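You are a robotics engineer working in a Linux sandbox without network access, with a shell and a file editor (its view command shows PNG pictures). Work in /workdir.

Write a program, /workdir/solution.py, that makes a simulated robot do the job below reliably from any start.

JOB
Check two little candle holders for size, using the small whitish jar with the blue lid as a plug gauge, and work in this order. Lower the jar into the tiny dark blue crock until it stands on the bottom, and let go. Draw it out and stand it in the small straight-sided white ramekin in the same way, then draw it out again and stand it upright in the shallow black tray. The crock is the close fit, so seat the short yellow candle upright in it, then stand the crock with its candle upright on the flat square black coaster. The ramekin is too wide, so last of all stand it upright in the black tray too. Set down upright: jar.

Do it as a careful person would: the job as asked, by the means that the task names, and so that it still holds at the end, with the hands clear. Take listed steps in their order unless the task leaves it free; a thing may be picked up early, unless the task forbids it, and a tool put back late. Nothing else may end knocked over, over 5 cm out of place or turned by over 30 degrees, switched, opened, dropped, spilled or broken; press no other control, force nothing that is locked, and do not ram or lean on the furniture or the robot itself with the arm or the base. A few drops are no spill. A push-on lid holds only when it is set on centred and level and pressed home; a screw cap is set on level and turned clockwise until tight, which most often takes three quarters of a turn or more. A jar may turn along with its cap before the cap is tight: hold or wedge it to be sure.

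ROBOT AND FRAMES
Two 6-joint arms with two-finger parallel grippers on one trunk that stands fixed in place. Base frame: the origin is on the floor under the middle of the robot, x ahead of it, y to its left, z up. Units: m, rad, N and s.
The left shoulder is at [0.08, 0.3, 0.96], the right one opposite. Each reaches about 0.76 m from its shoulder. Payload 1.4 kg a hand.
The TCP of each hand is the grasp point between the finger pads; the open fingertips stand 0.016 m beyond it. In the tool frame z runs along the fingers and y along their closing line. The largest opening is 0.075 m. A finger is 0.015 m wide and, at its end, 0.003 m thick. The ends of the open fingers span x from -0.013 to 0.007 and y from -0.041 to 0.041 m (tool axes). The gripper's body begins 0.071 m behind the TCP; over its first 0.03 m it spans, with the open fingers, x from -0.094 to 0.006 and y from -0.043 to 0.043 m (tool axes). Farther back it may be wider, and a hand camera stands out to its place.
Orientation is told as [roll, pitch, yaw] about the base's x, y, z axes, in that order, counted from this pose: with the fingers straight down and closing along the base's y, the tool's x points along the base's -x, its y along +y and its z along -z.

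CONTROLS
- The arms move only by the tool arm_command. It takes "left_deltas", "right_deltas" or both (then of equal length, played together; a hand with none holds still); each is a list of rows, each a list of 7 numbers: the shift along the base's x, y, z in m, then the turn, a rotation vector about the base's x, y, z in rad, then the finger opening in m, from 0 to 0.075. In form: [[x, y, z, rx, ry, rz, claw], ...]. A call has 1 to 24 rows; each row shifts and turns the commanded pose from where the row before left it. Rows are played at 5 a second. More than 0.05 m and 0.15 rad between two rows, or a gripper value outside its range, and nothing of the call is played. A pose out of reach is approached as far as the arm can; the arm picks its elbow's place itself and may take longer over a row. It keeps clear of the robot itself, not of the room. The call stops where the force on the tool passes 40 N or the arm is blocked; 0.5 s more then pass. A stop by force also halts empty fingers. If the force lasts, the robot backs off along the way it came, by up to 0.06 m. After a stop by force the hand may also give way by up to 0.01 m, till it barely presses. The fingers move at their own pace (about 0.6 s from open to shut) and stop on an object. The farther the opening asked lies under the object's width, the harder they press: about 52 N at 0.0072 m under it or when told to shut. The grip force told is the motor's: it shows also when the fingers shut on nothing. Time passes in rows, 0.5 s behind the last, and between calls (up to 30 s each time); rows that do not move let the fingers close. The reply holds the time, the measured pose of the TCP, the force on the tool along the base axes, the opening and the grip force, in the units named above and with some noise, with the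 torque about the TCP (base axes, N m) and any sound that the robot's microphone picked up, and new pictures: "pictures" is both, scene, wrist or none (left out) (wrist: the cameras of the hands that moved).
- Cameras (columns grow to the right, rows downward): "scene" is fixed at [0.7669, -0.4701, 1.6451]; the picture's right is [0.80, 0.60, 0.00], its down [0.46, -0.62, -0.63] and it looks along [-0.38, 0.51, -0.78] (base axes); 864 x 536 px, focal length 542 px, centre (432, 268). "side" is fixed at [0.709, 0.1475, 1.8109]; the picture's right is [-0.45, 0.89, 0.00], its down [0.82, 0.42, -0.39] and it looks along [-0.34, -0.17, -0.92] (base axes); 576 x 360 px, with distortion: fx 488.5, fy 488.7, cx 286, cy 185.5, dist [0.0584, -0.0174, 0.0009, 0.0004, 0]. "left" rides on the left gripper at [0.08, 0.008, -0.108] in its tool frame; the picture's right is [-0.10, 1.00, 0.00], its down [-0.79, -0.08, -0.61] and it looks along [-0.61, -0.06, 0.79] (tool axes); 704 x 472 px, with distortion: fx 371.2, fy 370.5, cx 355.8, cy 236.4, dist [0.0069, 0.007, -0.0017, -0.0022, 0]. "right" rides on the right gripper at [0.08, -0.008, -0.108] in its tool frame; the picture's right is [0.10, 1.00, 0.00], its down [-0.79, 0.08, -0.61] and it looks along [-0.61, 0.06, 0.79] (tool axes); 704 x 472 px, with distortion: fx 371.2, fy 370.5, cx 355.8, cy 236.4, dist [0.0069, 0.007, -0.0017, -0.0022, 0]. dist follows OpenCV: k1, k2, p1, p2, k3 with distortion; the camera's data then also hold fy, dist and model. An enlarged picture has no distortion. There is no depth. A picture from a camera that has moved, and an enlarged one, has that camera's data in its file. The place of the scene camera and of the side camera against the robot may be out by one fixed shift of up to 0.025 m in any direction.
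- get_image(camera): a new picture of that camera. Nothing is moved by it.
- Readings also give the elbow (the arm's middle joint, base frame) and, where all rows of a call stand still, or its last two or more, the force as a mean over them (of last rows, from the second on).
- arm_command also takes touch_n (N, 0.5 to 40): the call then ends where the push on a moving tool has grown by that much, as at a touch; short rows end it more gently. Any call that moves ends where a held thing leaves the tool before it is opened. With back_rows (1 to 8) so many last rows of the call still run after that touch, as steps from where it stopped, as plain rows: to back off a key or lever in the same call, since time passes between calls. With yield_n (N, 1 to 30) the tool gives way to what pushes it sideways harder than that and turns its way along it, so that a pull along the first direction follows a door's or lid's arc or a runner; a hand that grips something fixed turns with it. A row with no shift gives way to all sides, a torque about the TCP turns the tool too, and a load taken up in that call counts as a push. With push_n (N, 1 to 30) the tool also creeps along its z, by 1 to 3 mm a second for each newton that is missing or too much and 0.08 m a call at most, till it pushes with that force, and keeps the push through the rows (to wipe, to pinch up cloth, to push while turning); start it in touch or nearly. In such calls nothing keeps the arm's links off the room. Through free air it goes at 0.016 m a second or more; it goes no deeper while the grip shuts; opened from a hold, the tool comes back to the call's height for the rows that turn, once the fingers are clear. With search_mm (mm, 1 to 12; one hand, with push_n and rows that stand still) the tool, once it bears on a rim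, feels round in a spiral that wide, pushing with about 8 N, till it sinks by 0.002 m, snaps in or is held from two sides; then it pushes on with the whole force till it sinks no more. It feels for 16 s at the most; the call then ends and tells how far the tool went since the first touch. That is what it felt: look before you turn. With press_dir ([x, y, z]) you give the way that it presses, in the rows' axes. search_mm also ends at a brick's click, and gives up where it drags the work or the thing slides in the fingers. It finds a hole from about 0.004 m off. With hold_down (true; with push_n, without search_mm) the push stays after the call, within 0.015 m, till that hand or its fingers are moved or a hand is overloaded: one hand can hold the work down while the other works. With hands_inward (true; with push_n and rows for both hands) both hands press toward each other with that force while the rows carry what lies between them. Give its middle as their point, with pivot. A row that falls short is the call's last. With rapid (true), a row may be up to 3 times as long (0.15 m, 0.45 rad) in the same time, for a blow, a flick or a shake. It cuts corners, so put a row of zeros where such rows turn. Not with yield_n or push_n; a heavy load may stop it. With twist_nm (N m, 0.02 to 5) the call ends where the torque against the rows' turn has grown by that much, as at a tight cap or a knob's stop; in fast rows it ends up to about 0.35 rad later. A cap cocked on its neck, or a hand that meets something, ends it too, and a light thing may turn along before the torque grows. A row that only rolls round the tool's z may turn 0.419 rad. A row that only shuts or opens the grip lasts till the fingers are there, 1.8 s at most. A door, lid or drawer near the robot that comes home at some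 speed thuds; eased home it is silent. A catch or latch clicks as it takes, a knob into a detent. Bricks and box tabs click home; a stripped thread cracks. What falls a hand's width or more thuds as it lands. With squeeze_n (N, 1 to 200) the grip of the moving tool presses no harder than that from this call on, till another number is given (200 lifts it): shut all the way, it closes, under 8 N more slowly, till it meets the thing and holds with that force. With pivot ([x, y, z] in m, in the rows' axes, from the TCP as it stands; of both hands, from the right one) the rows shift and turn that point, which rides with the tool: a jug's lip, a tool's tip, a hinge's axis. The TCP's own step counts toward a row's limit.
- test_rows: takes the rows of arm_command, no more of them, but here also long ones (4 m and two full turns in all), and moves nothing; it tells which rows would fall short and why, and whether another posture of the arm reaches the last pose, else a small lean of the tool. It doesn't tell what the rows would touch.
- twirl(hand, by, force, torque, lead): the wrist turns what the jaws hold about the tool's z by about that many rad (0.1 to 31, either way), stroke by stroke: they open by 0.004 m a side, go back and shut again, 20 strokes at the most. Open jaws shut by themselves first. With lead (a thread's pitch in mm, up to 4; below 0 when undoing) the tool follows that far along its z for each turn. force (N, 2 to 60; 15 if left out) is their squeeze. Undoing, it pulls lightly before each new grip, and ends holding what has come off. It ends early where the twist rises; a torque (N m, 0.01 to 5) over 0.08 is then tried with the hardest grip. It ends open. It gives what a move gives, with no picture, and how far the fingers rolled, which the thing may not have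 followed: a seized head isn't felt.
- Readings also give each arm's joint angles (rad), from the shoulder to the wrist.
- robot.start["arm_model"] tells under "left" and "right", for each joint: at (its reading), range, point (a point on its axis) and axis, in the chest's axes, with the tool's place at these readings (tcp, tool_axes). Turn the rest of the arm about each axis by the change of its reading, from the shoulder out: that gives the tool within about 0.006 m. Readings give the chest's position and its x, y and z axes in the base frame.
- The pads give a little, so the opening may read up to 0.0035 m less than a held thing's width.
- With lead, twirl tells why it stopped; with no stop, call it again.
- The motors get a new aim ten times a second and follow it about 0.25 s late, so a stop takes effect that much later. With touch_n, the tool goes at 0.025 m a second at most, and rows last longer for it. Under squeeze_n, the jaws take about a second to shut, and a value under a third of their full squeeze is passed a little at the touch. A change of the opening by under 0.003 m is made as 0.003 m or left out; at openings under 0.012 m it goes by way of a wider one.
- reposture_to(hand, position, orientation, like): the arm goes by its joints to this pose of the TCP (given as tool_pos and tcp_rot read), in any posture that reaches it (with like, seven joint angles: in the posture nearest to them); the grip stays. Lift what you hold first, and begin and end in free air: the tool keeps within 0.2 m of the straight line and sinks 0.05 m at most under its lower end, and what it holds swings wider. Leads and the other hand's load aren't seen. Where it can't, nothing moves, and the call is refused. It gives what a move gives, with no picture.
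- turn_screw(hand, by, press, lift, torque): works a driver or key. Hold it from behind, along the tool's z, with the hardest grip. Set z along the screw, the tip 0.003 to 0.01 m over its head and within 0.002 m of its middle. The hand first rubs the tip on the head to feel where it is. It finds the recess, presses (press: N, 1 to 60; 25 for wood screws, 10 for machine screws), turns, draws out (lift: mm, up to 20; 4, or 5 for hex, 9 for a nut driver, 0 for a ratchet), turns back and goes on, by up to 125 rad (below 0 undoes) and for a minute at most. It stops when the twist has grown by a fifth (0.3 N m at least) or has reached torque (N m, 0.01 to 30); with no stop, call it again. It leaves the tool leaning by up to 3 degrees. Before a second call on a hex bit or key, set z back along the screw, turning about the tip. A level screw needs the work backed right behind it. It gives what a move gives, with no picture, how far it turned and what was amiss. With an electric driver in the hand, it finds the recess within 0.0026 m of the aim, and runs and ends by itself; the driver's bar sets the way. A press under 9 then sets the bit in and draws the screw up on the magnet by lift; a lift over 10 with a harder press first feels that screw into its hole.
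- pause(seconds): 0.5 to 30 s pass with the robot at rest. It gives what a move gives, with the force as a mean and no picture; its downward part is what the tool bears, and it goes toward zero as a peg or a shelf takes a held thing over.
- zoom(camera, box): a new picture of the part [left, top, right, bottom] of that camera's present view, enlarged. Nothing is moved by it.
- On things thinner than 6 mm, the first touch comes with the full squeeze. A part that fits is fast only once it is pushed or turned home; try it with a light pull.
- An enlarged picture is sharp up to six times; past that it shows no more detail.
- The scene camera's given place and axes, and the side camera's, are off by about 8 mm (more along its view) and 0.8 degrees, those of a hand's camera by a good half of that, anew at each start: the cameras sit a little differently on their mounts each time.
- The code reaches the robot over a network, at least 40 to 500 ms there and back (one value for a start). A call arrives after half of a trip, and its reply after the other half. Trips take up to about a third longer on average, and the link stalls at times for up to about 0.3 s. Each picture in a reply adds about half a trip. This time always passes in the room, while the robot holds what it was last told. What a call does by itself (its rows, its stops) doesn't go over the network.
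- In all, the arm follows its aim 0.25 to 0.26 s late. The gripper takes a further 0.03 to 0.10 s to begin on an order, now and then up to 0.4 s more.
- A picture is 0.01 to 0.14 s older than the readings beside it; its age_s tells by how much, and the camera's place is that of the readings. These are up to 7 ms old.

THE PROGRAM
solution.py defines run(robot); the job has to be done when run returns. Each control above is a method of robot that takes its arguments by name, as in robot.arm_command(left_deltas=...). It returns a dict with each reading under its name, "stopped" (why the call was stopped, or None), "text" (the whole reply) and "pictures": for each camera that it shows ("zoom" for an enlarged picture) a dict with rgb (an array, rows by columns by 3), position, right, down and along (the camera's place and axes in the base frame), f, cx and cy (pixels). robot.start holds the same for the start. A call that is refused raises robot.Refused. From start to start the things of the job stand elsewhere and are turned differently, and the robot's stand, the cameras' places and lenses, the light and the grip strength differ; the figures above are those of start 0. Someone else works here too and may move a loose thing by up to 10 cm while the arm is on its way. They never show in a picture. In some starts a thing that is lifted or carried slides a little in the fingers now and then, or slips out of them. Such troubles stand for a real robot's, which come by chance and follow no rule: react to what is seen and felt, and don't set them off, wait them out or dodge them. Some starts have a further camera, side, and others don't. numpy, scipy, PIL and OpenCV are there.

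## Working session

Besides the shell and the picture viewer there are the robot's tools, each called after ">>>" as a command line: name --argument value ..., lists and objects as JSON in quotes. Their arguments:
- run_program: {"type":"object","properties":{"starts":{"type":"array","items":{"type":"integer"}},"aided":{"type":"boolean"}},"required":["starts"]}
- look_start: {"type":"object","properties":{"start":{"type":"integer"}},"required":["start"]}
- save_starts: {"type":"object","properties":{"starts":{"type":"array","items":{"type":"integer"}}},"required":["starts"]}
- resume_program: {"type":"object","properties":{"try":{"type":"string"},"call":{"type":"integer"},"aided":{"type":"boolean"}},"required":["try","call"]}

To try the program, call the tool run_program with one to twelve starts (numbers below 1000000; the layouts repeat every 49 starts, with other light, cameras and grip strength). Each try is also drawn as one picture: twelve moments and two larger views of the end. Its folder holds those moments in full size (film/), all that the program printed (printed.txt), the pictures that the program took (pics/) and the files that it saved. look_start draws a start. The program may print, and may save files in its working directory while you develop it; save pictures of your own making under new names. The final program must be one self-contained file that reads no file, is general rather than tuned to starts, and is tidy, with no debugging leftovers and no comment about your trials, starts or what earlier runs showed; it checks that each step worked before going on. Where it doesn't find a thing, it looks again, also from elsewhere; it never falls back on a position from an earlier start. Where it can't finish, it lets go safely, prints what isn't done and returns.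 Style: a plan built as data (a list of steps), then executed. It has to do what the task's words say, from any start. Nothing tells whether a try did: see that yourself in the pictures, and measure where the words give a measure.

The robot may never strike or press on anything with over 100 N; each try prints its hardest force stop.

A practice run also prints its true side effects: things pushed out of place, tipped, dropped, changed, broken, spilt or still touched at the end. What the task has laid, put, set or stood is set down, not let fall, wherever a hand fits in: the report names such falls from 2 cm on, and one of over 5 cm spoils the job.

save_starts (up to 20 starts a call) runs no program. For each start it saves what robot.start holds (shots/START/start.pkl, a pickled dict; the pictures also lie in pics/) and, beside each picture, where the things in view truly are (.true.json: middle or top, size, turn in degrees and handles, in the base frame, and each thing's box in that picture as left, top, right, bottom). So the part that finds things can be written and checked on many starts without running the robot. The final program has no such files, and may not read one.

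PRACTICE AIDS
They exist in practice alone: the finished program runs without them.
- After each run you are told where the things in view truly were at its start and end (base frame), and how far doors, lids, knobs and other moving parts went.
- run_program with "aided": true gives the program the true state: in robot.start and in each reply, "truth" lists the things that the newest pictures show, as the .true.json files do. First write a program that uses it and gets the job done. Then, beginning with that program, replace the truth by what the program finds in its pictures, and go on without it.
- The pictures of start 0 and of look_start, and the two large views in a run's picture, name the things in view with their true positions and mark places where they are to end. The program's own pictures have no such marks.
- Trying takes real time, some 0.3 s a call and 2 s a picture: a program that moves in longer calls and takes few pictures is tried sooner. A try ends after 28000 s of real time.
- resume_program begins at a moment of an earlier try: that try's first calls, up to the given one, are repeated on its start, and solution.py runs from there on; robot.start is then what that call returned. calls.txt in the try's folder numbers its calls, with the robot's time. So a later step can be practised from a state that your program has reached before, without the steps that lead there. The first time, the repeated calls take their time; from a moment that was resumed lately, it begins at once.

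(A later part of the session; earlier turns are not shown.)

```bash
cd /workdir && wc -l src/* && cat dev/build.sh && cat dev/knock.py && cat src/1_shapes.py
```

```text
  226 src/1_shapes.py
  269 src/2_vision.py
  215 src/3_arm.py
  201 src/4_bench.py
  246 src/5_planner.py
  310 src/6_work.py
 1467 total
#!/bin/bash
cd /workdir
if [ "$1" = final ]; then cat src/[0-9]_*.py > solution.py; else cat src/[0-9]_*.py dev/hook.py > solution.py; fi
if [ "$1" = knock ]; then cat dev/knock.py >> solution.py; echo "_WHAT='$2'.split(','); _SEED=${3:-0}" >> solution.py; fi
python -m py_compile solution.py && wc -l solution.py


# ======== development: drop a thing on purpose, tilted, to practise standing it up
_sd=Worker.set_down
def _set_down(s,hand,move):
    rng=np.random.default_rng(int(abs(s.robot.start['left_tool_pos'][0])*1e6)+_SEED)
    name=_WHAT[rng.integers(len(_WHAT))]
    if hand.held==name and not getattr(s,'_knocked',0):
        s._knocked=1; pl=s.planner; here=(hand.pose@hand.load[name])[:3,3]; goal=pl.goal(move.holder,move.spot)[:3,3]
        aim=here+(goal-here)*rng.uniform(0.2,0.7)
        for _ in range(300):
            spots=sorted(pl.spots(name,None),key=lambda p:np.linalg.norm((p-aim)[:2]))[:12]; spot=spots[rng.integers(len(spots))]
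            a=rng.uniform(0,6.28); base=stance(frame([*spot[:2],TABLE+0.035]),np.arctan2(*(spot-hand.base)[1::-1])+rng.normal()*0.3,hand.load[name])
            end=twisted(base,np.r_[0,0,0,np.cos(a),np.sin(a),0]*0.85)
            if hand.posture(hand.as_read(end)).spare>0.01 and pl.clearance(end,pl.hull(hand),())>0.012: break
        s.travel(hand,end); _say('KNOCK',name); hand.grip(OPEN); hand.follow([shifted(hand.pose,UP*0.04)]); hand.grip(0)
    return _sd(s,hand,move)
Worker.set_down=_set_down
"""Checks two candle holders with a jar as plug gauge, then puts candle, crock and ramekin in their places.

The fixed cameras give a rough map of the things. Each hand's camera then fits models of them to the edges
in its pictures, which tells where the hand truly is and how the held thing sits in it. Lengths are in
metres and angles in radians; a pose is a 4 x 4 matrix.
"""
from collections import namedtuple
from contextlib import suppress

import cv2
import numpy as np
from scipy.spatial.transform import Rotation

Step = namedtuple('Step', 'thing onto leave_room_for', defaults=[None])

PLAN = [
    Step('jar', 'crock'),
    Step('jar', 'ramekin'),
    Step('jar', 'tray', leave_room_for='ramekin'),
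    Step('candle', 'crock'),
    Step('crock', 'coaster'),
    Step('ramekin', 'tray'),
]

TABLE = 0.88
UP = np.array([0., 0., 1.])


class Setback(Exception):
    """Something did not go as expected; the step is taken up again from a fresh look."""


# ---------------------------------------------------------------- poses

def turn(vector):
    vector = np.array(vector, float)
    if vector.ndim == 1:
        return cv2.Rodrigues(vector)[0]
    return Rotation.from_rotvec(vector.reshape(-1, 3)).as_matrix().reshape(vector.shape + (3,))


def twist_between(start, end):
    """The shift and the turn, along the base's axes, from one pose to another."""
    return np.r_[(end - start)[:3, 3], Rotation.from_matrix(end[:3, :3] @ start[:3, :3].T).as_rotvec()]


def frame(position=(0, 0, 0), axes=np.eye(3)):
    pose = np.zeros(np.broadcast_shapes(np.shape(position)[:-1], np.shape(axes)[:-2]) + (4, 4))
    pose[..., :3, :3], pose[..., :3, 3], pose[..., 3, 3] = axes, position, 1
    return pose


def inverse(pose):
    axes = np.swapaxes(pose[..., :3, :3], -1, -2)
    return frame(-(axes @ pose[..., :3, 3:])[..., 0], axes)


def apply(pose, points):
    """The points moved by a pose, or by each of a stack of poses."""
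    origin = pose[:3, 3] if pose.ndim == 2 else pose[..., None, :3, 3]
    return np.asarray(points) @ np.swapaxes(pose[..., :3, :3], -1, -2) + origin


def twisted(pose, twist, about=np.zeros(3)):
    """The pose shifted and turned along the outer axes; `about` is the centre of the turn in its own frame."""
    twist = np.asarray(twist, float)
    axes = turn(twist[..., 3:]) @ pose[..., :3, :3]
    return frame(pose[..., :3, 3] + twist[..., :3] + (pose[..., :3, :3] - axes) @ about, axes)


def spin(angle):
    return frame(axes=turn(np.multiply.outer(angle, UP)))


def shifted(pose, shift):
    return frame(pose[..., :3, 3] + shift, pose[..., :3, :3])


def dot(a, b):
    return (a * b).sum(-1)


def angle_between(a, b, axis):
    return np.arctan2(dot(np.cross(a, b), axis), dot(a, b))


def unit(vector):
    return vector / np.maximum(np.linalg.norm(vector, axis=-1, keepdims=True), 1e-12)


def ramp(value, zero, one):
    return np.clip((value - zero) / (one - zero), 0, 1)


def lean(pose):
    return np.arccos(np.clip(pose[2, 2], -1, 1))


def upright(pose):
    return lean(pose) < 0.17


def mm(values):
    return np.array(values, float) / 1000


# ---------------------------------------------------------------- the things

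BLUE, YELLOW, WHITE, DARK, GREY, WOOD = range(6)


class Shape:
    """A profile of (radius, height) corners, in mm, swept round an axis or round a rectangular core.

    `creases` are the corners that show as lines, and `paint` gives the colour of the band after a corner.
    """

    def __init__(self, profile, sides, creases, paint, core=(0, 0)):
        self.profile, self.core, self.paint = mm(profile), mm(core), paint
        self.rim, self.height = self.profile.max(0)
        self.floor = self.profile[-1, 1]
        self.radius = self.rim + np.linalg.norm(self.core)
        self.middle = UP * self.height / 2
        if self.core.any():
            quarter = np.linspace(0, np.pi / 2, sides // 4)
            angles = np.concatenate([quarter + k * np.pi / 2 for k in range(4)])
            hubs = np.repeat([[1, 1], [-1, 1], [-1, -1], [1, -1]], sides // 4, 0) * self.core
        else:
            angles, hubs = np.arange(sides) * 2 * np.pi / sides, np.zeros((sides, 2))
        ring = np.c_[np.cos(angles), np.sin(angles)]
        self.grid = grid = np.array([np.c_[hubs * (r > 0) + r * ring, np.full(sides, z)] for r, z in self.profile])
        corners = np.c_[[[1, 1], [-1, 1], [-1, -1], [1, -1]] * (self.core + self.rim + 0.012), np.zeros(4)]
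        border = np.linspace(corners, np.roll(corners, 1, 0), 6, endpoint=False).reshape(-1, 3)
        self.surround = border if self.core.any() else border[:0]
        self.after = after = np.roll(grid, -1, 1)
        self.areas = np.cross(after[1:] - grid[:-1], grid[1:] - after[:-1])
        face = np.arange((len(grid) - 1) * sides).reshape(-1, sides)
        rings = np.arange(1, len(grid) - 1)
        self.ends = np.r_[np.stack([grid[1:-1], after[1:-1]], 2).reshape(-1, 2, 3),
                          np.stack([grid[1:-2], grid[2:-1]], 2).reshape(-1, 2, 3)]
        self.faces = np.r_[np.stack([face[:-1], face[1:]], 2).reshape(-1, 2),
                           np.stack([np.roll(face, 1, 1)[1:-1], face[1:-1]], 2).reshape(-1, 2)]
        self.crease = np.r_[np.repeat(np.isin(rings, creases), sides), np.zeros((len(rings) - 1) * sides, bool)]
        section = np.zeros((int(self.height * 4000) + 12, int(self.rim * 4000) + 12), np.uint8)
        flats = 1 if self.core.any() else np.cos(np.pi / sides)
        cv2.fillPoly(section, [np.round(self.profile * [flats, 1] * 4000 + [0, 4]).astype(np.int32)], 1)
        self.section = cv2.erode(section, np.ones((3, 3), np.uint8)).astype(bool)

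    def lowest(self, place):
        return apply(place, self.grid.reshape(-1, 3))[:, 2].min()

    def toppled(self, count):
        """Poses in which the thing lies on its side over the origin, in so many directions."""
        pose = frame(axes=turn([0, np.pi / 2, 0])) @ frame(-self.middle)
        return spin(np.arange(count) * 2 * np.pi / count) @ shifted(pose, -UP * self.lowest(pose))

    def off_axis(self, points):
        beyond = np.maximum(np.abs(points[..., :2]) - self.core, 0)
        return np.hypot(beyond[..., 0], beyond[..., 1])

    def distance(self, points):
        """Roughly how far the points lie from the thing; only a tray counts as open on top."""
        off, z = self.off_axis(points), points[..., 2]
        aside, above = off - self.rim, np.maximum(z - self.height, -z)
        if self.core.any() and self.floor < self.height:
            inside = np.minimum(np.hypot(self.inset(points), np.maximum(above, 0)), z - self.floor)
            return np.where(off < self.profile[-2, 0], inside, np.hypot(np.maximum(aside, 0), np.maximum(above, 0)))
        return np.hypot(np.maximum(aside, 0), np.maximum(above, 0)) + np.minimum(np.maximum(aside, above), 0)

    def inset(self, points):
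        """How far inside the edge of the floor the points lie, seen from above."""
        inward = np.maximum((self.core - np.abs(points[..., :2])).min(-1), 0)
        return self.profile[-2, 0] - self.off_axis(points) + inward

    def hides(self, points, eye):
        """Which of the points this shape hides from the eye, all in its own frame."""
        way = unit(eye - points)
        size = np.hypot(self.radius, self.height / 2)
        nearest = np.einsum('ij,ij->i', self.middle - points, way)
        near = np.linalg.norm(points + way * nearest[:, None] - self.middle, axis=1) < size
        steps = np.maximum(nearest[near] - size, 0.001)[:, None] + np.arange(0, 2 * size, 0.0015)
        probes = points[near, None] + way[near, None] * steps[..., None]
        rows, cols = self.section.shape
        solid = self.section[np.clip(np.round(probes[..., 2] * 4000).astype(int) + 4, 0, rows - 1),
                             np.minimum(np.round(self.off_axis(probes) * 4000).astype(int), cols - 1)]
        hidden = np.zeros(len(points), bool)
        hidden[near] = (solid & (steps < np.linalg.norm(eye - points[near], axis=1)[:, None])).any(1)
        return hidden

    def edges(self, eye, count):
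        """Points on the outlines and creases that face the eye, and the edge's direction at each."""
        facing = np.einsum('ijk,ik->ij', self.areas.reshape(-1, 3)[self.faces], eye - self.ends.mean(1)) > 0
        ends = self.ends[(facing[:, 0] != facing[:, 1]) | (self.crease & facing.all(1))]
        total = np.cumsum(np.linalg.norm(ends[:, 1] - ends[:, 0], axis=1))
        at = np.arange(0.5, count) * total[-1] / count
        k = np.searchsorted(total, at)
        way = unit(ends[k, 1] - ends[k, 0])
        points = ends[k, 1] - way * (total[k] - at)[:, None]
        seen = ~self.hides(points, eye)
        return points[seen], way[seen]

    def spots(self, eye, count):
        """Points on the coloured faces that the eye sees, and the colour of each."""
        paint = np.array([self.paint.get(band, -1) for band in range(len(self.areas))])
        shown = np.maximum(np.einsum('ijk,ijk->ij', self.areas, eye - self.grid[1:]), 0) * (paint >= 0)[:, None]
        total = np.cumsum(shown)
        band, side = np.unravel_index(np.searchsorted(total, np.arange(0.5, count) * total[-1] / count), shown.shape)
        s, t = np.random.default_rng(0).uniform(0.15, 0.85, (2, count, 1))
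        low, high = (self.grid[b, side] * (1 - s) + self.after[b, side] * s for b in (band, band + 1))
        points = np.r_[low * (1 - t) + high * t, self.surround]
        colours = np.r_[paint[band], np.full(len(self.surround), WOOD)]
        seen = ~self.hides(points, eye) & (colours >= 0)
        return points[seen], colours[seen]


SHAPES = {
    'crock': Shape([(0, 0), (22.2, 0), (25.1, 2.1), (27.85, 54.5), (25.7, 56), (23.7, 54.5), (22, 6), (0, 6)],
                   32, [3, 5], {2: BLUE, 3: BLUE, 4: BLUE, 5: BLUE}),
    'ramekin': Shape([(0, 0), (36.1, 0), (36.1, 35), (27.7, 35), (27.7, 8), (0, 8)], 32, [2, 3], {2: WHITE, 3: WHITE}),
    'jar': Shape([(0, 0), (19, 0), (21.2, 2.6), (21.2, 57.6), (18, 62.9), (18.6, 63), (18.6, 74.6), (0, 74.6)],
                 12, [5, 6], {5: BLUE, 6: BLUE}),
    'candle': Shape([(0, 0), (20, 0), (20, 49.5), (0, 49.5)], 12, [2], {1: YELLOW, 2: YELLOW}),
    'tray': Shape([(0, 0), (9, 0), (11.5, 2.7), (12, 23.5), (10.5, 24.4), (9, 23.5), (8, 3.6), (0, 3.6)],
                  16, [], {2: DARK, 3: DARK, 4: DARK, 5: DARK, 6: GREY}, core=(98, 53)),
    'coaster': Shape([(0, 0), (4.8, 0), (4.8, 6.4), (1.2, 7.8), (0, 7.8)], 12, [], {3: DARK}, core=(40, 40)),
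}
```

```bash
cd /workdir && cat src/2_vision.py src/3_arm.py
```

```text
# ---------------------------------------------------------------- pictures

DIRECTIONS = 12
UNKNOWN = 0.25
Match = namedtuple('Match', 'quality shown edges')


class View:
    """A picture with its camera. Points and poses are given in the camera's frame."""

    def __init__(self, picture):
        u, _, v = np.linalg.svd(np.c_[picture['right'], picture['down'], picture['along']])
        self.pose = frame(picture['position'], u @ v)
        self.focal = np.array([picture['f'], picture.get('fy', picture['f'])])
        self.centre = np.array([picture['cx'], picture['cy']]) - 0.5
        self.dist = picture.get('dist', np.zeros(5))
        self.size = np.array(picture['rgb'].shape[1::-1])
        smooth = cv2.GaussianBlur(picture['rgb'].astype(np.float32) / 255, (0, 0), 0.8)
        self.lab = cv2.cvtColor(smooth, cv2.COLOR_RGB2Lab)
        self.bright = np.percentile(self.lab[::4, ::4, 0], 85)
        self.contrast = np.float32([1, 1.5, 1.5]) * np.float32(np.clip(80 / self.bright, 1, 2))
        self.blocked = np.zeros(self.size[::-1], np.uint8)
        self.stacks = {}

    def pixels(self, points):
        xy = np.clip(points[..., :2] / np.maximum(points[..., 2:], 1e-4), -3, 3)
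        k1, k2, p1, p2, _ = self.dist
        x, y = xy[..., 0], xy[..., 1]
        r2 = np.minimum(x * x + y * y, 2)
        gain = 1 + k1 * r2 + k2 * r2 * r2
        bent = np.stack([x * gain + 2 * p1 * x * y + p2 * (r2 + 2 * x * x),
                         y * gain + 2 * p2 * x * y + p1 * (r2 + 2 * y * y)], -1)
        return bent * self.focal + self.centre

    def usable(self, pixels):
        inside = ((pixels > 2) & (pixels < self.size - 3)).all(-1)
        at = np.clip(np.round(pixels).astype(int), 0, self.size - 1)
        return inside & (self.blocked[at[..., 1], at[..., 0]] == 0)

    def colours(self, pixels):
        flat = pixels.reshape(len(pixels), -1, 2).astype(np.float32)
        found = cv2.remap(self.lab, flat, None, cv2.INTER_LINEAR, borderMode=cv2.BORDER_REPLICATE)
        return found.reshape(pixels.shape[:-1] + (3,))

    def likeness(self, lab):
        """How much each colour looks blue, yellow, white, dark, grey and like wood, from 0 to 1."""
        light = lab[..., 0] / self.bright
        red, warm = lab[..., 1] / (lab[..., 0] + 16), lab[..., 2] / (lab[..., 0] + 16)
        return np.array([ramp(warm, 0.02, -0.1),
                         ramp(warm - 1.2 * red, 0.26, 0.38),
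                         ramp(warm, 0.24, 0.15) * ramp(warm, -0.15, -0.05) * ramp(light, 0.35, 0.55),
                         ramp(light, 0.85, 0.6) * ramp(np.abs(warm), 0.22, 0.12),
                         ramp(np.abs(warm), 0.2, 0.12),
                         ramp(light, 0.4, 0.6) * ramp(warm, 0.06, 0.14)])

    def stack(self, shrink):
        """Maps at a reduced size: the edges in each direction, then the colours."""
        if shrink not in self.stacks:
            small = cv2.resize(self.lab, None, fx=1 / shrink, fy=1 / shrink, interpolation=cv2.INTER_AREA)
            gx, gy = (cv2.Sobel(small * self.contrast, -1, dx, 1 - dx) / 8 for dx in (1, 0))
            xx, xy, yy = (gx * gx).sum(2), (gx * gy).sum(2), (gy * gy).sum(2)
            angles = (np.arange(DIRECTIONS, dtype=np.float32) * np.pi / DIRECTIONS)[:, None, None]
            c, s = np.cos(angles), np.sin(angles)
            energy = np.sqrt(np.maximum(xx * c * c + 2 * xy * c * s + yy * s * s, 0))
            lead = np.maximum(energy - 2 * np.roll(energy, DIRECTIONS // 2, 0), 0)
            edges = [(e + cv2.dilate(e, np.ones((3, 3), np.uint8))) / 2 for e in lead / (lead + 3)]
            blocked = cv2.resize(self.blocked, small.shape[1::-1], interpolation=cv2.INTER_NEAREST) > 0
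            maps = np.where(blocked, UNKNOWN, np.concatenate([edges, self.likeness(small)])).astype(np.float32)
            self.stacks[shrink] = np.pad(maps, ((0, 0), (1, 1), (1, 1)), constant_values=UNKNOWN)
        return self.stacks[shrink]

    def lookup(self, pixels, layers, shrink):
        maps = self.stack(shrink)
        at = np.clip(np.round((pixels + 0.5) / shrink + 0.5).astype(int), 0, np.array(maps.shape[:0:-1]) - 1)
        return maps[layers, at[..., 1], at[..., 0]]

    def nearest_edge(self, pixels, along, reach):
        """The normal at each pixel, the offset along it to the likeliest edge within reach, and a trust in it."""
        across = along[:, ::-1] * [1, -1]
        steps = np.arange(-np.ceil(reach) - 2, np.ceil(reach) + 2.1, 0.5)
        lines = (pixels[:, None, None] + across[:, None, None] * steps[:, None, None]
                 + along[:, None, None] * np.arange(-2, 3)[:, None])
        profile = self.colours(lines).mean(2) * self.contrast
        slope = np.linalg.norm(profile[:, 2:] - profile[:, :-2], axis=2)
        left, mid, right, steps = slope[:, :-2], slope[:, 1:-1], slope[:, 2:], steps[2:-2]
        peak = (mid >= left) & (mid > right) & self.usable(lines[:, 2:-2, 2])
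        merit = np.where(peak, np.sqrt(mid) * np.exp(-0.5 * (steps / (0.7 * reach)) ** 2), 0)
        rows, best = np.arange(len(pixels)), merit.argmax(1)
        a, b, c = left[rows, best], mid[rows, best], right[rows, best]
        offset = steps[best] + 0.25 * np.clip((c - a) / np.maximum(2 * b - a - c, 1e-6), -1, 1)
        return across, offset, np.where(merit[rows, best] > 0, ramp(b, 0, 5) ** 2, 0)


def uncovered(points, items, skip):
    """Which points (in the camera's frame) none of the (shape, pose) items hides, but for the one skipped."""
    free = points[:, 2] > 0.02
    for k, (shape, pose) in enumerate(items):
        if k != skip and free.any():
            back = inverse(pose)
            free[free] = ~shape.hides(apply(back, points[free]), back[:3, 3])
    return free


def outline(view, items, k, count=260):
    """The edge points of item k that no item hides: in its own frame, as pixels, and their direction there."""
    shape, pose = items[k]
    points, way = shape.edges(inverse(pose)[:3, 3], count)
    free = uncovered(apply(pose, points), items, k)
    pixels = view.pixels(apply(pose, points[free]))
    return points[free], pixels, unit(view.pixels(apply(pose, points[free] + way[free] * 1e-4)) - pixels)


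def pattern(view, items, wanted, count=120):
    """What to look for in the maps of a view to find the wanted items: points, map layers and weights."""
    points, layers, weights = [], [], []
    for k in wanted:
        shape, pose = items[k]
        edge, _, along = outline(view, items, k, count)
        spots, paint = shape.spots(inverse(pose)[:3, 3], count // 3)
        free = uncovered(apply(pose, spots), items, k)
        normal = np.round(np.arctan2(-along[:, 0], along[:, 1]) / np.pi * DIRECTIONS).astype(int) % DIRECTIONS
        points += [apply(pose, edge), apply(pose, spots[free])]
        layers += [normal, DIRECTIONS + paint[free]]
        weights += [np.full(len(edge), 0.65 / max(len(edge), 1)), np.full(free.sum(), 0.35 / max(free.sum(), 1))]
    return np.concatenate(points), np.concatenate(layers), np.concatenate(weights) / len(wanted)


def peaks(score, count, spacing=7):
    rows, cols = np.nonzero(score >= cv2.dilate(score, np.ones((spacing, spacing), np.uint8)))
    return [(score[rows[k], cols[k]], rows[k], cols[k]) for k in np.argsort(-score[rows, cols])[:count]]


def slide(view, items, wanted, angle, stretches, count):
    """The shifts of the wanted items, across the view and along it, that lay them best on the picture."""
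    shrink = 2 if angle < 0.12 else 3
    points, layers, weights = pattern(view, items, wanted)
    shape, pose = items[wanted[0]]
    middle = apply(pose, shape.middle)
    steps = np.arange(-int(angle * view.focal[0] / shrink), int(angle * view.focal[0] / shrink) + 1) * shrink
    shifts = np.stack(np.meshgrid(steps, steps), -1)
    found = []
    for stretch in stretches:
        pixels = view.pixels(points + middle * stretch)
        score = np.array([view.lookup(pixels + row[:, None], layers, shrink) @ weights for row in shifts], np.float32)
        for merit, row, col in peaks(score, count):
            across = np.r_[shifts[row, col] / view.focal, 0] * middle[2] * (1 + stretch)
            found.append((merit, middle * stretch + across))
    return [shift for _, shift in sorted(found, key=lambda entry: -entry[0])[:count]]


def sweep(view, camera, group, poses, box, count):
    """Where in a box of the table a group of items, turned as one of the poses, looks likeliest."""
    back, size = inverse(camera), group[0][0].radius
    step = np.clip(size / 15, 0.0025, 0.0075)
    centres = [np.array([x, y, 0]) for x in np.arange(box[0] + 0.06, box[1] + 0.06, 0.12)
               for y in np.arange(box[2] + 0.06, box[3] + 0.06, 0.12)]
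    side = np.arange(-0.06, 0.06, step)
    tile = np.stack([*np.meshgrid(side, side), np.zeros((len(side),) * 2)], -1)
    found = []
    for centre in centres:
        middle = apply(back, centre + UP * TABLE)
        if (np.abs(view.pixels(middle) / view.size - 0.5) > 0.6).any():
            continue
        shrink = max(1, int(round(view.focal[0] * step / middle[2] / 1.3)))
        moves = tile @ back[:3, :3].T
        for pose in poses:
            items = [(shape, back @ shifted(pose, centre) @ seat) for shape, seat in group]
            points, layers, weights = pattern(view, items, range(len(items)), 75)
            tint = layers >= DIRECTIONS
            score = view.lookup(view.pixels(moves[..., None, :] + points[tint]), layers[tint], shrink) @ weights[tint]
            likely = score > 0.45 * weights[tint].sum()
            if len(poses) > 1 and score.max() < 0.15 * weights[tint].sum():
                break
            pixels = view.pixels(moves[likely][:, None] + points[~tint])
            score[likely] += view.lookup(pixels, layers[~tint], shrink) @ weights[~tint]
            found += [(merit, shifted(pose, centre + tile[row, col]))
                      for merit, row, col in peaks(score.astype(np.float32), 2)]
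    chosen = []
    for _, pose in sorted(found, key=lambda entry: -entry[0]):
        if len(chosen) < count and all(np.linalg.norm((pose - other)[:2, 3]) > 0.4 * size for other in chosen):
            chosen.append(pose)
    return chosen


def settle(misses, x, sigma, trust, reach):
    """One robust least-squares step on parameters x with priors of width sigma round zero."""
    miss = misses(x)
    slopes = np.array([(misses(x + d) - miss) * 1e3 for d in np.diag(sigma * 1e-3)]).T
    step, scale = np.zeros(len(x)), max(0.25 * reach, 0.5)
    for width in (2, 1.4, 1, 1):
        weight = trust / (1 + ((miss + slopes @ step) / (width * scale)) ** 2) ** 2 / (1 + 2 * scale) ** 2
        normal = slopes.T @ (slopes * weight[:, None]) + np.eye(len(x))
        step = -np.linalg.solve(normal, slopes.T @ (weight * miss) + x / sigma)
    return x + step * sigma, np.linalg.inv(normal)


def fit(view, scene, wanted, sigma, reaches, start=None):
    """The parameters x that lay the wanted ones of the items `scene(x)` on the edges in the picture.

    Their covariance, in units of sigma, comes second.
    """
    sigma = np.asarray(sigma, float)
    x, doubt = np.zeros(len(sigma)) if start is None else np.array(start, float), np.eye(len(sigma))
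    for reach in reaches:
        items = scene(x)
        lines = [outline(view, items, k) for k in wanted]
        pixels, along = (np.concatenate([line[part] for line in lines]) for part in (1, 2))
        seen = view.usable(pixels)
        if seen.sum() < 5:
            break
        across, offset, trust = view.nearest_edge(pixels[seen], along[seen], reach)

        def misses(x):
            items = scene(x)
            points = np.concatenate([apply(items[k][1], line[0]) for k, line in zip(wanted, lines)])
            return np.einsum('ij,ij->i', view.pixels(points[seen]) - pixels[seen], across) - offset

        x, doubt = settle(misses, x, sigma, trust, reach)
    return x, doubt


def share_shown(view, items, k):
    shape, pose = items[k]
    return view.usable(outline(view, items, k, 80)[1]).sum() / max(len(shape.edges(inverse(pose)[:3, 3], 80)[0]), 1)


def match(view, items, k):
    """How well item k agrees with the picture in edges and colour, and what share of its edges can be seen."""
    shape, pose = items[k]
    _, pixels, along = outline(view, items, k)
    seen = view.usable(pixels)
    if seen.sum() < 10:
        return Match(0, 0, 0)
    _, offset, trust = view.nearest_edge(pixels[seen], along[seen], 3)
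    spots, paint = shape.spots(inverse(pose)[:3, 3], 120)
    spots = apply(pose, spots)
    free = uncovered(spots, items, k) & view.usable(view.pixels(spots))
    tint = 1
    if free.sum() > 5:
        likeness = view.likeness(view.colours(view.pixels(spots[free])))[paint[free], np.arange(free.sum())]
        around = paint[free] == WOOD
        tint = np.prod([ramp(likeness[part].mean(), 0.05, full) for part, full in ((~around, 0.5), (around, 0.75))
                        if part.any()])
    edges = np.mean(np.sqrt(trust) * ramp(np.abs(offset), 1.8, 0.8))
    return Match(edges * tint, share_shown(view, items, k), edges)


def seek(view, scene, wanted, sigma, start):
    """Like `fit`, but searches all of the picture that sigma allows for the first of the wanted items."""
    def middle(x):
        shape, pose = scene(x)[wanted[0]]
        return apply(pose, shape.middle)

    here = middle(start)
    slopes = np.array([(middle(start + d) - here) * 1e3 for d in np.diag(sigma * 1e-3)]).T
    along = np.linalg.norm(unit(here) @ slopes) / np.linalg.norm(here)
    across = np.linalg.norm(np.cross(unit(here), slopes.T)) / np.linalg.norm(here)
    stretches = np.arange(-int(50 * along), int(50 * along) + 1) * 0.05
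    shifts = [np.zeros(3)] + slide(view, scene(start), wanted, np.clip(2.5 * across, 0.04, 0.35), stretches, 3)
    tries = [fit(view, scene, wanted, sigma, (8, 5, 3, 2), start + sigma * (np.linalg.pinv(slopes) @ shift))[0]
             for shift in shifts]

    def merit(x):
        agreement = match(view, scene(x), wanted[0])
        return agreement.quality * min(1, 0.5 + 2 * agreement.shown) - 0.004 * np.sum((x / sigma) ** 2)

    return max(tries, key=merit)


# ---------------------------------------------------------------- the arms

DOWN = np.diag([-1., 1., -1.])
OPEN, EMPTY = 0.075, 0.02
SQUEEZE, TOUCH = 35, 20
UPPER_ARM, FOREARM, ELBOW_CRANK, WRIST_LINK, SHOULDER_OUT = 0.264, 0.2524, 0.24, 0.0739, 0.02
WRIST = mm([-44, 0, -166.4])
FINGER = mm([(6, 31, -63), (6, 24.7, -53.4), (5.5, 7.5, -11.2), (5.5, 2.75, 15.9), (-0.3, 0.5, 18.6),
             (-10.9, -0.2, 10.9), (-50.3, 2.1, -34.2), (-85, 2, -72)])
PALM = mm([(6, -70, -62), (6, 70, -62), (6, 70, -110), (6, -70, -110)])
# How far the readings may be out: at each joint, by the map's own shift and turn, and by what varies with posture.
FLAWS = np.r_[0.015, 0.02, 0.025, 0.04, 0.04, 0.04, [0.012] * 3, 0.008, 0.008, 0.015, [0.003] * 3, [0.01] * 3]
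Posture = namedtuple('Posture', 'angles axes points spare')


def both_fingers(points, opening):
    return [(points + [0, opening / 2, 0]) * [1, side, 1] for side in (-1, 1)]


class OpenFingers:
    """The edges of the open fingers, as an item that can be fitted to the hand's own picture."""

    def __init__(self):
        lines = [(finger[k], finger[k + 1] - finger[k], np.linspace(0.12, end, count))
                 for finger in both_fingers(FINGER, OPEN)
                 for k, end, count in ((1, 0.88, 48), (2, 0.88, 24), (4, 0.88, 15), (5, 0.7, 48))]
        self.points = np.concatenate([start + way * t[:, None] for start, way, t in lines])
        self.ways = np.concatenate([np.tile(unit(way), (len(t), 1)) for _, way, t in lines])

    def edges(self, eye, count):
        return self.points, self.ways

    def spots(self, eye, count):
        return np.zeros((0, 3)), np.zeros(0, int)


class Hand:
    """One arm. `read` is the tool's pose as the motors tell it, and `pose` where it truly is on the map."""

    def __init__(self, robot, side):
        self.robot, self.side = robot, side
        model = robot.start['arm_model'][side]
        self.limits = np.delete(model['range'], 2, 0)
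        self.base = robot.start['chest position'] + np.r_[model['point'][0][:2], model['point'][1][2]]
        self.order, self.load = OPEN, {}
        self.read = self.opening = self.parked = self.last_view = None
        self.forget_bearings()
        self.take_readings(robot.start)
        self.mount = self.told_mount = inverse(self.read) @ View(robot.start['pictures'][side]).pose

    @property
    def held(self):
        return next(iter(self.load), None)

    @property
    def laden(self):
        return bool(self.load) and self.opening > EMPTY

    def forget_bearings(self):
        self.flaws, self.doubt, self.looks = np.zeros(len(FLAWS)), np.diag(FLAWS ** 2), 0

    def take_readings(self, reply):
        axes = Rotation.from_euler('xyz', reply[self.side + '_tcp_rot']).as_matrix() @ DOWN
        before, self.read = self.read, frame(reply[self.side + '_tool_pos'], axes)
        self.opening = reply[self.side + '_opening']
        if before is not None:
            travel = np.linalg.norm(twist_between(before, self.read) * [1, 1, 1, 0.25, 0.25, 0.25])
            kept = np.where(np.arange(len(FLAWS)) < 12, np.exp(-travel / 20), np.exp(-travel / 0.4))
            self.flaws *= kept
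            self.doubt = self.doubt * np.outer(kept, kept) + np.diag(FLAWS ** 2 * (1 - kept ** 2))

    def posture(self, tools):
        """The joints that give each pose of the tool, and roughly how far it could go on before a limit."""
        x, z = tools[..., :3, 0], tools[..., :3, 2]
        wrist = tools[..., :3, 3] + tools[..., :3, :3] @ WRIST
        out = unit((wrist - self.base) * [1, 1, 0])
        across = np.cross(UP, out)
        hinge = unit(np.cross(across, z))
        link = np.cross(hinge, across)
        shoulder, knuckle = self.base + SHOULDER_OUT * out, wrist - WRIST_LINK * link
        span = np.linalg.norm(knuckle - shoulder, axis=-1, keepdims=True)
        lift = np.arccos(np.clip((UPPER_ARM ** 2 + span ** 2 - FOREARM ** 2) / (2 * UPPER_ARM * span), -1, 1))
        upper = (np.cos(lift) * (knuckle - shoulder) + np.sin(lift) * np.cross(knuckle - shoulder, across)) / span
        elbow = shoulder + UPPER_ARM * upper
        angles = np.stack([np.arctan2(out[..., 1], out[..., 0]), angle_between(UP, upper, across),
                           angle_between(upper, knuckle - elbow, across) + ELBOW_CRANK,
                           angle_between(knuckle - elbow, link, across) - ELBOW_CRANK,
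                           angle_between(link, z, hinge) + np.pi / 2, angle_between(hinge, x, z)], -1)
        play = np.minimum(angles - self.limits[:, 0], self.limits[:, 1] - angles)[..., [0, 1, 3, 4, 5]].min(-1)
        play = np.minimum(play, self.limits[2, 1] - angles[..., 2])
        return Posture(angles, np.stack(np.broadcast_arrays(UP, across, across, across, hinge, z), -2),
                       np.stack(np.broadcast_arrays(self.base, shoulder, elbow, knuckle, wrist, wrist), -2),
                       np.minimum(UPPER_ARM + FOREARM - span[..., 0], 0.1 * play))

    def limbs(self, tool):
        """Points along the middle of the arm, from the shoulder to the fingers."""
        joints = np.r_[self.posture(tool).points[1:5], apply(tool, mm([(-20, 0, -80), (-5, 0, -20)]))]
        return np.linspace(joints[:-1], joints[1:], 10).reshape(-1, 3)

    def leverage(self, tools):
        """The twist of the tool that each of the flaws gives."""
        joints, tip = self.posture(tools), tools[..., None, :3, 3]
        by_joint = np.concatenate([np.cross(joints.axes, tip - joints.points), joints.axes], -1)
        local = np.broadcast_to(np.eye(6), by_joint.shape)
        by_map = local.copy()
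        by_map[..., 3:, :3] = np.cross(np.eye(3), tip - [0.5, 0, TABLE])
        return np.swapaxes(np.concatenate([by_joint, by_map, local], -2), -1, -2)

    @property
    def pose(self):
        return twisted(self.read, self.leverage(self.read) @ self.flaws)

    def as_read(self, tools, rounds=3):
        """What the motors will read when the tool truly has these poses."""
        read = tools
        for _ in range(rounds):
            read = twisted(tools, -self.leverage(read) @ self.flaws)
        return read

    def spread(self):
        """A matrix that turns six unit deviations into the twist by which the tool may be off `pose`."""
        leverage = self.leverage(self.read)
        return np.linalg.cholesky(leverage @ self.doubt @ leverage.T + np.diag([3e-4] * 3 + [1e-3] * 3) ** 2)

    def learn(self, deviations, doubt):
        """Takes in a measurement of the tool's true pose, given in the units of `spread`."""
        gain = self.doubt @ self.leverage(self.read).T @ np.linalg.inv(self.spread()).T
        seen = twisted(self.pose, self.spread() @ deviations)
        self.flaws += gain @ deviations
        self.flaws[12:] += twist_between(self.pose, seen)
        self.doubt -= gain @ (np.eye(6) - doubt) @ gain.T
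        self.looks += 1

    def command(self, rows, **options):
        """Plays rows of six numbers; tells whether they ran to their end."""
        for first in range(0, len(rows), 24):
            deltas = [[*map(float, row), self.order] for row in rows[first:first + 24]]
            reply = self.robot.arm_command(**{self.side + '_deltas': deltas}, **options)
            self.take_readings(reply)
            if self.load and not self.laden:
                raise Setback(f'the {self.held} has slipped out of the fingers')
            if reply['stopped'] or 'out of reach' in reply['text']:
                return False
        return True

    def follow(self, tools, stride=0.025, **options):
        """Moves through poses on the map."""
        self.parked, rows, last = None, [], self.read
        for tool in self.as_read(np.array(tools)):
            step = twist_between(last, tool)
            count = int(max(np.linalg.norm(step[:3]) / stride, np.linalg.norm(step[3:]) / 0.13)) + 1
            rows, last = rows + [step / count] * count, tool
        return self.command(rows, **options)

    def gap_to(self, tool):
        twist = twist_between(self.pose, tool)
        return np.linalg.norm(twist[:3] * [1, 1, 0.6]) + 0.05 * np.linalg.norm(twist[3:])

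    def go(self, tool, within=0.0015, stride=0.012, **options):
        """Moves straight to a pose on the map, and makes up for what the soft joints fall short by."""
        twist, stops = twist_between(self.pose, tool), 0
        if self.gap_to(tool) > 0.004:
            share = max(1 - 0.008 / max(np.linalg.norm(twist[:3]), 1e-6), 0.5)
            stops += not self.follow([twisted(self.pose, twist * share)], stride, **options)
        for _ in range(4 if within > 0.001 else 7):
            if self.gap_to(tool) > within and stops < 2:
                stops += not self.follow([tool], stride, **options)
        if self.gap_to(tool) > 0.01:
            raise Setback(f'the {self.side} hand was held up')

    def lower_onto(self, level):
        """Sinks until the load bears on a floor at about this height, and then eases off."""
        idle = 0
        for _ in range(10):
            before = self.read[2, 3]
            self.command([[0, 0, -0.003, 0, 0, 0]] * 2, touch_n=TOUCH)
            idle = idle + 1 if before - self.read[2, 3] < 0.0015 else 0
            down = (self.pose @ self.load[self.held])[2, 3] < level + 0.0035
            if idle > (0 if down else 3):
                break
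        self.command([[0, 0, 0.004, 0, 0, 0]] * max(idle, 1))
        if not down:
            raise Setback(f'the {self.held} does not go down')

    def grip(self, opening):
        self.order = opening
        self.command(np.zeros((6 if opening == 0 else 4, 6)), squeeze_n=SQUEEZE)

    def view(self):
        """A new picture from the hand's camera, with the hand itself masked."""
        view = View(self.robot.get_image(camera=self.side)['pictures'][self.side])
        self.read = view.pose @ inverse(self.told_mount)
        if not self.looks and not self.load and self.opening > OPEN - 0.002:
            self.find_mount(view)
        for part in both_fingers(np.r_[FINGER, mm([(6, 31, -85)])], self.opening) + [PALM]:
            cv2.fillPoly(view.blocked, [np.round(view.pixels(apply(inverse(self.mount), part))).astype(np.int32)], 1)
        view.blocked = cv2.dilate(view.blocked, np.ones((7, 7), np.uint8))
        self.last_view = view
        return view

    def find_mount(self, view):
        """Finds how the camera truly sits on the hand, from where the fingers show in its picture."""
        fingers, sigma = OpenFingers(), np.array([0.003, 0.003, 0.005, 0.005, 0.005, 0.005])

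        def scene(x):
            return [(fingers, inverse(self.told_mount @ twisted(np.eye(4), x)))]

        shifts = np.mgrid[-10:10.1:1, -10:10.1:1, -16:16.1:2].reshape(3, -1).T / 1000
        points, layers, weights = pattern(view, scene(np.zeros(6)), [0])
        score = view.lookup(view.pixels(points[::3] - shifts[:, None]), layers[::3], 3) @ weights[::3]
        tries = [fit(view, scene, [0], sigma, (6, 4, 3, 2, 2), np.r_[shift, 0, 0, 0])[0]
                 for shift in shifts[np.argsort(-score)[:60:4]]]
        self.mount = inverse(scene(max(tries, key=lambda x: match(view, scene(x), 0).quality))[0][1])
```

```bash
cd /workdir && cat src/4_bench.py
```

```text
# ---------------------------------------------------------------- the map of the things

AREA = (0.05, 0.89, -0.6, 0.72)
HOLDERS = ['crock', 'ramekin', 'coaster', 'tray']
SNUG = HOLDERS[:2]
SURE = {'ramekin': 0.7, 'crock': 0.58, 'candle': 0.74, 'jar': 0.66, 'tray': 0.58, 'coaster': 0.76}
YAWS = {'tray': np.arange(20) * np.pi / 20, 'coaster': np.arange(6) * np.pi / 12}


def alike(place, other):
    return np.linalg.norm((place - other)[:3, 3]) < 0.02 and place[:3, 2] @ other[:3, 2] > 0.9


class Bench:
    """Where the things are that are not in a hand.

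    A thing in `refuted` has gone astray and may have toppled; its entry lists where it was sought in vain.
    """

    def __init__(self, robot, hands):
        self.robot, self.hands, self.places, self.refuted, self.leniency = robot, hands, {}, {}, 0
        self.camera = View(robot.start['pictures']['scene']).pose

    def holder(self, name, place):
        """What the thing is in or on if it is at this place; None for the table."""
        for other in HOLDERS[HOLDERS.index(name) + 1 if name in HOLDERS else 0:]:
            if other in self.places:
                shape, there = SHAPES[other], self.places[other]
                middle = apply(inverse(there) @ place, SHAPES[name].middle)
                if shape.inset(middle) > 0 and (upright(there) or 0 < middle[2] < shape.height):
                    return other

    def level(self, holder):
        return self.places[holder][2, 3] + SHAPES[holder].floor if holder else TABLE

    def rested(self, name, place):
        """The place brought down onto what is under it, and straightened if it is nearly upright."""
        if upright(place):
            place = frame(place[:3, 3]) @ spin(np.arctan2(place[1, 0], place[0, 0]))
        return shifted(place, UP * (self.level(self.holder(name, place)) - SHAPES[name].lowest(place)))

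    def depth(self, name, place):
        """How far the thing has to rise from this place to be clear of what it stands in."""
        holder = self.holder(name, place)
        return SHAPES[holder].height - SHAPES[holder].floor if holder else 0

    def group(self, name):
        """The thing and what stands in it and goes along with it, each with its pose in the thing's frame."""
        riders = [other for other, place in self.places.items() if self.holder(other, place) == name and name in SNUG]
        return {name: np.eye(4), **{other: inverse(self.places[name]) @ self.places[other] for other in riders}}

    def carrier(self, name):
        """The thing itself, or the holder that it stands snugly in."""
        holder = self.holder(name, self.places[name]) if name else None
        return holder if holder in SNUG else name

    def unsteady(self, name):
        return name in self.refuted and name not in YAWS

    def missed(self, name):
        """Notes that the thing is not where the map has it, and returns the setback."""
        if name in self.places:
            self.refuted.setdefault(name, []).append(self.places[name])
        return Setback(f'the {name} is not where it should be')

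    def put(self, group, place):
        self.places.update({name: place @ seat for name, seat in group.items()})

    def scene_view(self):
        """A new picture from the scene camera, with the arms and their loads masked."""
        view, back = View(self.robot.get_image(camera='scene')['pictures']['scene']), inverse(self.camera)
        for hand in self.hands:
            loads = [apply(hand.pose @ seat, SHAPES[name].middle) for name, seat in hand.load.items()]
            for point in apply(back, [*hand.limbs(hand.pose), *loads]):
                centre = tuple(np.round(view.pixels(point)).astype(int).tolist())
                cv2.circle(view.blocked, centre, int(0.045 * view.focal[0] / max(point[2], 0.1)), 1, -1)
        return view

    def examine(self, view, camera, group, place):
        """How well a group of things shows near a place, and where it fits the picture best."""
        name, back = next(iter(group)), inverse(camera)
        shape, others = SHAPES[name], {n: p for n, p in self.places.items() if n not in group}

        def scene(x):
            return ([(SHAPES[n], back @ twisted(place, x, shape.middle) @ seat) for n, seat in group.items()]
                    + [(SHAPES[n], back @ p) for n, p in others.items()])

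        reaches = (12, 9, 6, 4, 3, 2, 2) if shape.core.any() else (5, 4, 3, 2, 2)
        tipping = 0.2 if self.unsteady(name) else 1e-4
        x, _ = fit(view, scene, range(len(group)), [0.02, 0.02, 0.015, tipping, tipping, 0.2], reaches)
        quality, shown, _ = match(view, scene(x), 0)
        found = twisted(place, x, shape.middle)
        ray = apply(found, shape.middle) - camera[:3, 3]
        found = shifted(found, ray * (shape.lowest(place) - shape.lowest(found)) / ray[2])
        taken = any(np.linalg.norm((found - p)[:2, 3]) < 0.03 and n not in HOLDERS and name not in HOLDERS
                    for n, p in others.items())
        return 0 if taken else quality * min(1, shown + 0.45), found

    def find(self, view, camera, name, box, least):
        """Searches a box of the table for the thing, and puts it on the map if it shows well enough."""
        group, on_table = self.group(name), frame(UP * TABLE)
        items = [(SHAPES[n], seat) for n, seat in group.items()]
        guesses = sweep(view, camera, items, on_table @ spin(YAWS.get(name, np.zeros(1))), box, 5)
        guesses += [self.places[holder] for holder in SNUG if holder in self.places and name not in HOLDERS]
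        if self.unsteady(name):
            guesses += sweep(view, camera, items, on_table @ SHAPES[name].toppled(16), self.around(name, 0.24), 10)
        found = [self.examine(view, camera, group, self.rested(name, guess)) for guess in guesses]
        found = [(quality - 0.1 * sum(alike(place, other) for other in self.refuted.get(name, ())), place)
                 for quality, place in found if quality >= least]
        if found:
            self.put(group, self.rested(name, max(found, key=lambda entry: entry[0])[1]))
        return bool(found)

    def around(self, name, reach):
        return np.repeat(self.places[name][:2, 3], 2) + [-reach, reach - 0.001] * 2

    def watch(self, view, camera, names, anywhere=False):
        """Brings the places of the things up to date; returns those that the picture does not show."""
        unseen = []
        for name in names:
            box, least = AREA, SURE[name] - self.leniency
            if name in self.refuted and not anywhere:
                continue
            if name in self.places and name not in self.refuted:
                group, place = self.group(name), self.places[name]
                quality, found = self.examine(view, camera, group, place)
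                if quality >= SURE[name]:
                    if np.linalg.norm(twist_between(place, found) * [1, 1, 0, 0, 0, SHAPES[name].core[0]]) > 0.009:
                        self.put(group, self.rested(name, found))
                    continue
                box, least = AREA if anywhere else self.around(name, 0.12), max(SURE[name], quality + 0.15)
            if not self.find(view, camera, name, box, least):
                unseen.append(name)
        return unseen

    def level_camera(self, view):
        """Corrects the scene camera's height and slant from the sizes and shapes of the things on the table."""
        names = list(self.places)

        def places(x):
            return [twisted(self.places[n], [a, b, 0, 0, 0, c]) for n, (a, b, c) in zip(names, x[6:].reshape(-1, 3))]

        def scene(x):
            back = inverse(twisted(self.camera, x[:6]))
            return [(SHAPES[n], back @ place) for n, place in zip(names, places(x))]

        x, _ = fit(view, scene, range(len(names)), [0.011] * 3 + [0.008] * 3 + [0.2] * 3 * len(names), (5, 4, 3, 2, 2))
        self.camera, self.places = twisted(self.camera, x[:6]), dict(zip(names, places(x)))

    def look(self, hand, name, loose=False, close=False):
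        """Takes a picture with the hand, and corrects the hand's pose, its load and the map by it.

        The named thing has to show in it, unless it is too `close` for that. If `loose`, it is not taken
        to stand level on anything.
        """
        view, pose, spread = hand.view(), hand.pose, hand.spread()
        back = inverse(pose @ hand.mount)
        near = [n for n, place in self.places.items() if n == name or self.within_view(view, n, back @ place)]
        root = self.carrier(name)
        seats, names, held = hand.load, list(hand.load) + near, len(hand.load)
        sigma = np.concatenate([np.ones(6), [0.004, 0.001, 0.004, 0.015, 0.06, 0.015, 0.2]]
                               + [[0.004, 0.004, 0.006, 0.08, 0.08, 0.2] if (loose and n == name) or self.unsteady(n) else
                                  [0.003, 0.003, 0.0003, 0.001, 0.001, 0.02 if n in YAWS else 0.2] for n in near])

        def load(x):
            slip = twisted(np.eye(4), x[6:12])
            return {n: slip @ seat @ spin(x[12]) for n, seat in seats.items()}

        def places(x):
            return {n: twisted(self.places[n], t, SHAPES[n].middle) for n, t in zip(near, x[13:].reshape(-1, 6))}

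        def scene(x):
            back = inverse(twisted(pose, spread @ x[:6]) @ hand.mount)
            return ([(SHAPES[n], inverse(hand.mount) @ seat) for n, seat in load(x).items()]
                    + [(SHAPES[n], back @ place) for n, place in places(x).items()])

        x, target = np.zeros(len(sigma)), [names.index(n) for n in self.group(root) if n in names]
        if held:
            seats = load(seek(view, scene, range(held), sigma, x))
        if target and close and share_shown(view, scene(x), target[0]) < 0.25:
            name = None
        elif target:
            x = seek(view, scene, target, sigma, x)
        x, _ = fit(view, scene, range(len(names)), sigma, (8, 5, 3), x)
        agreeing = [k for k in range(len(names)) if k < held or k in target or match(view, scene(x), k).quality > 0.4]
        x, doubt = fit(view, scene, agreeing, sigma, (3, 2, 2), x)
        for n in filter(None, (hand.held, name)):
            agreement = match(view, scene(x), names.index(n))
            if max(agreement.quality, 0.6 * agreement.edges) < 0.35:
                raise self.missed(n)
        hand.learn(x[:6], doubt[:6, :6])
        hand.load = load(x)
        self.places.update(places(x))

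    @staticmethod
    def within_view(view, name, pose):
        middle = apply(pose, SHAPES[name].middle)
        margin = view.focal[0] * SHAPES[name].radius / max(middle[2], 0.05)
        return middle[2] > 0.03 and (np.abs(view.pixels(middle) - view.size / 2) < view.size / 2 + margin).all()
```

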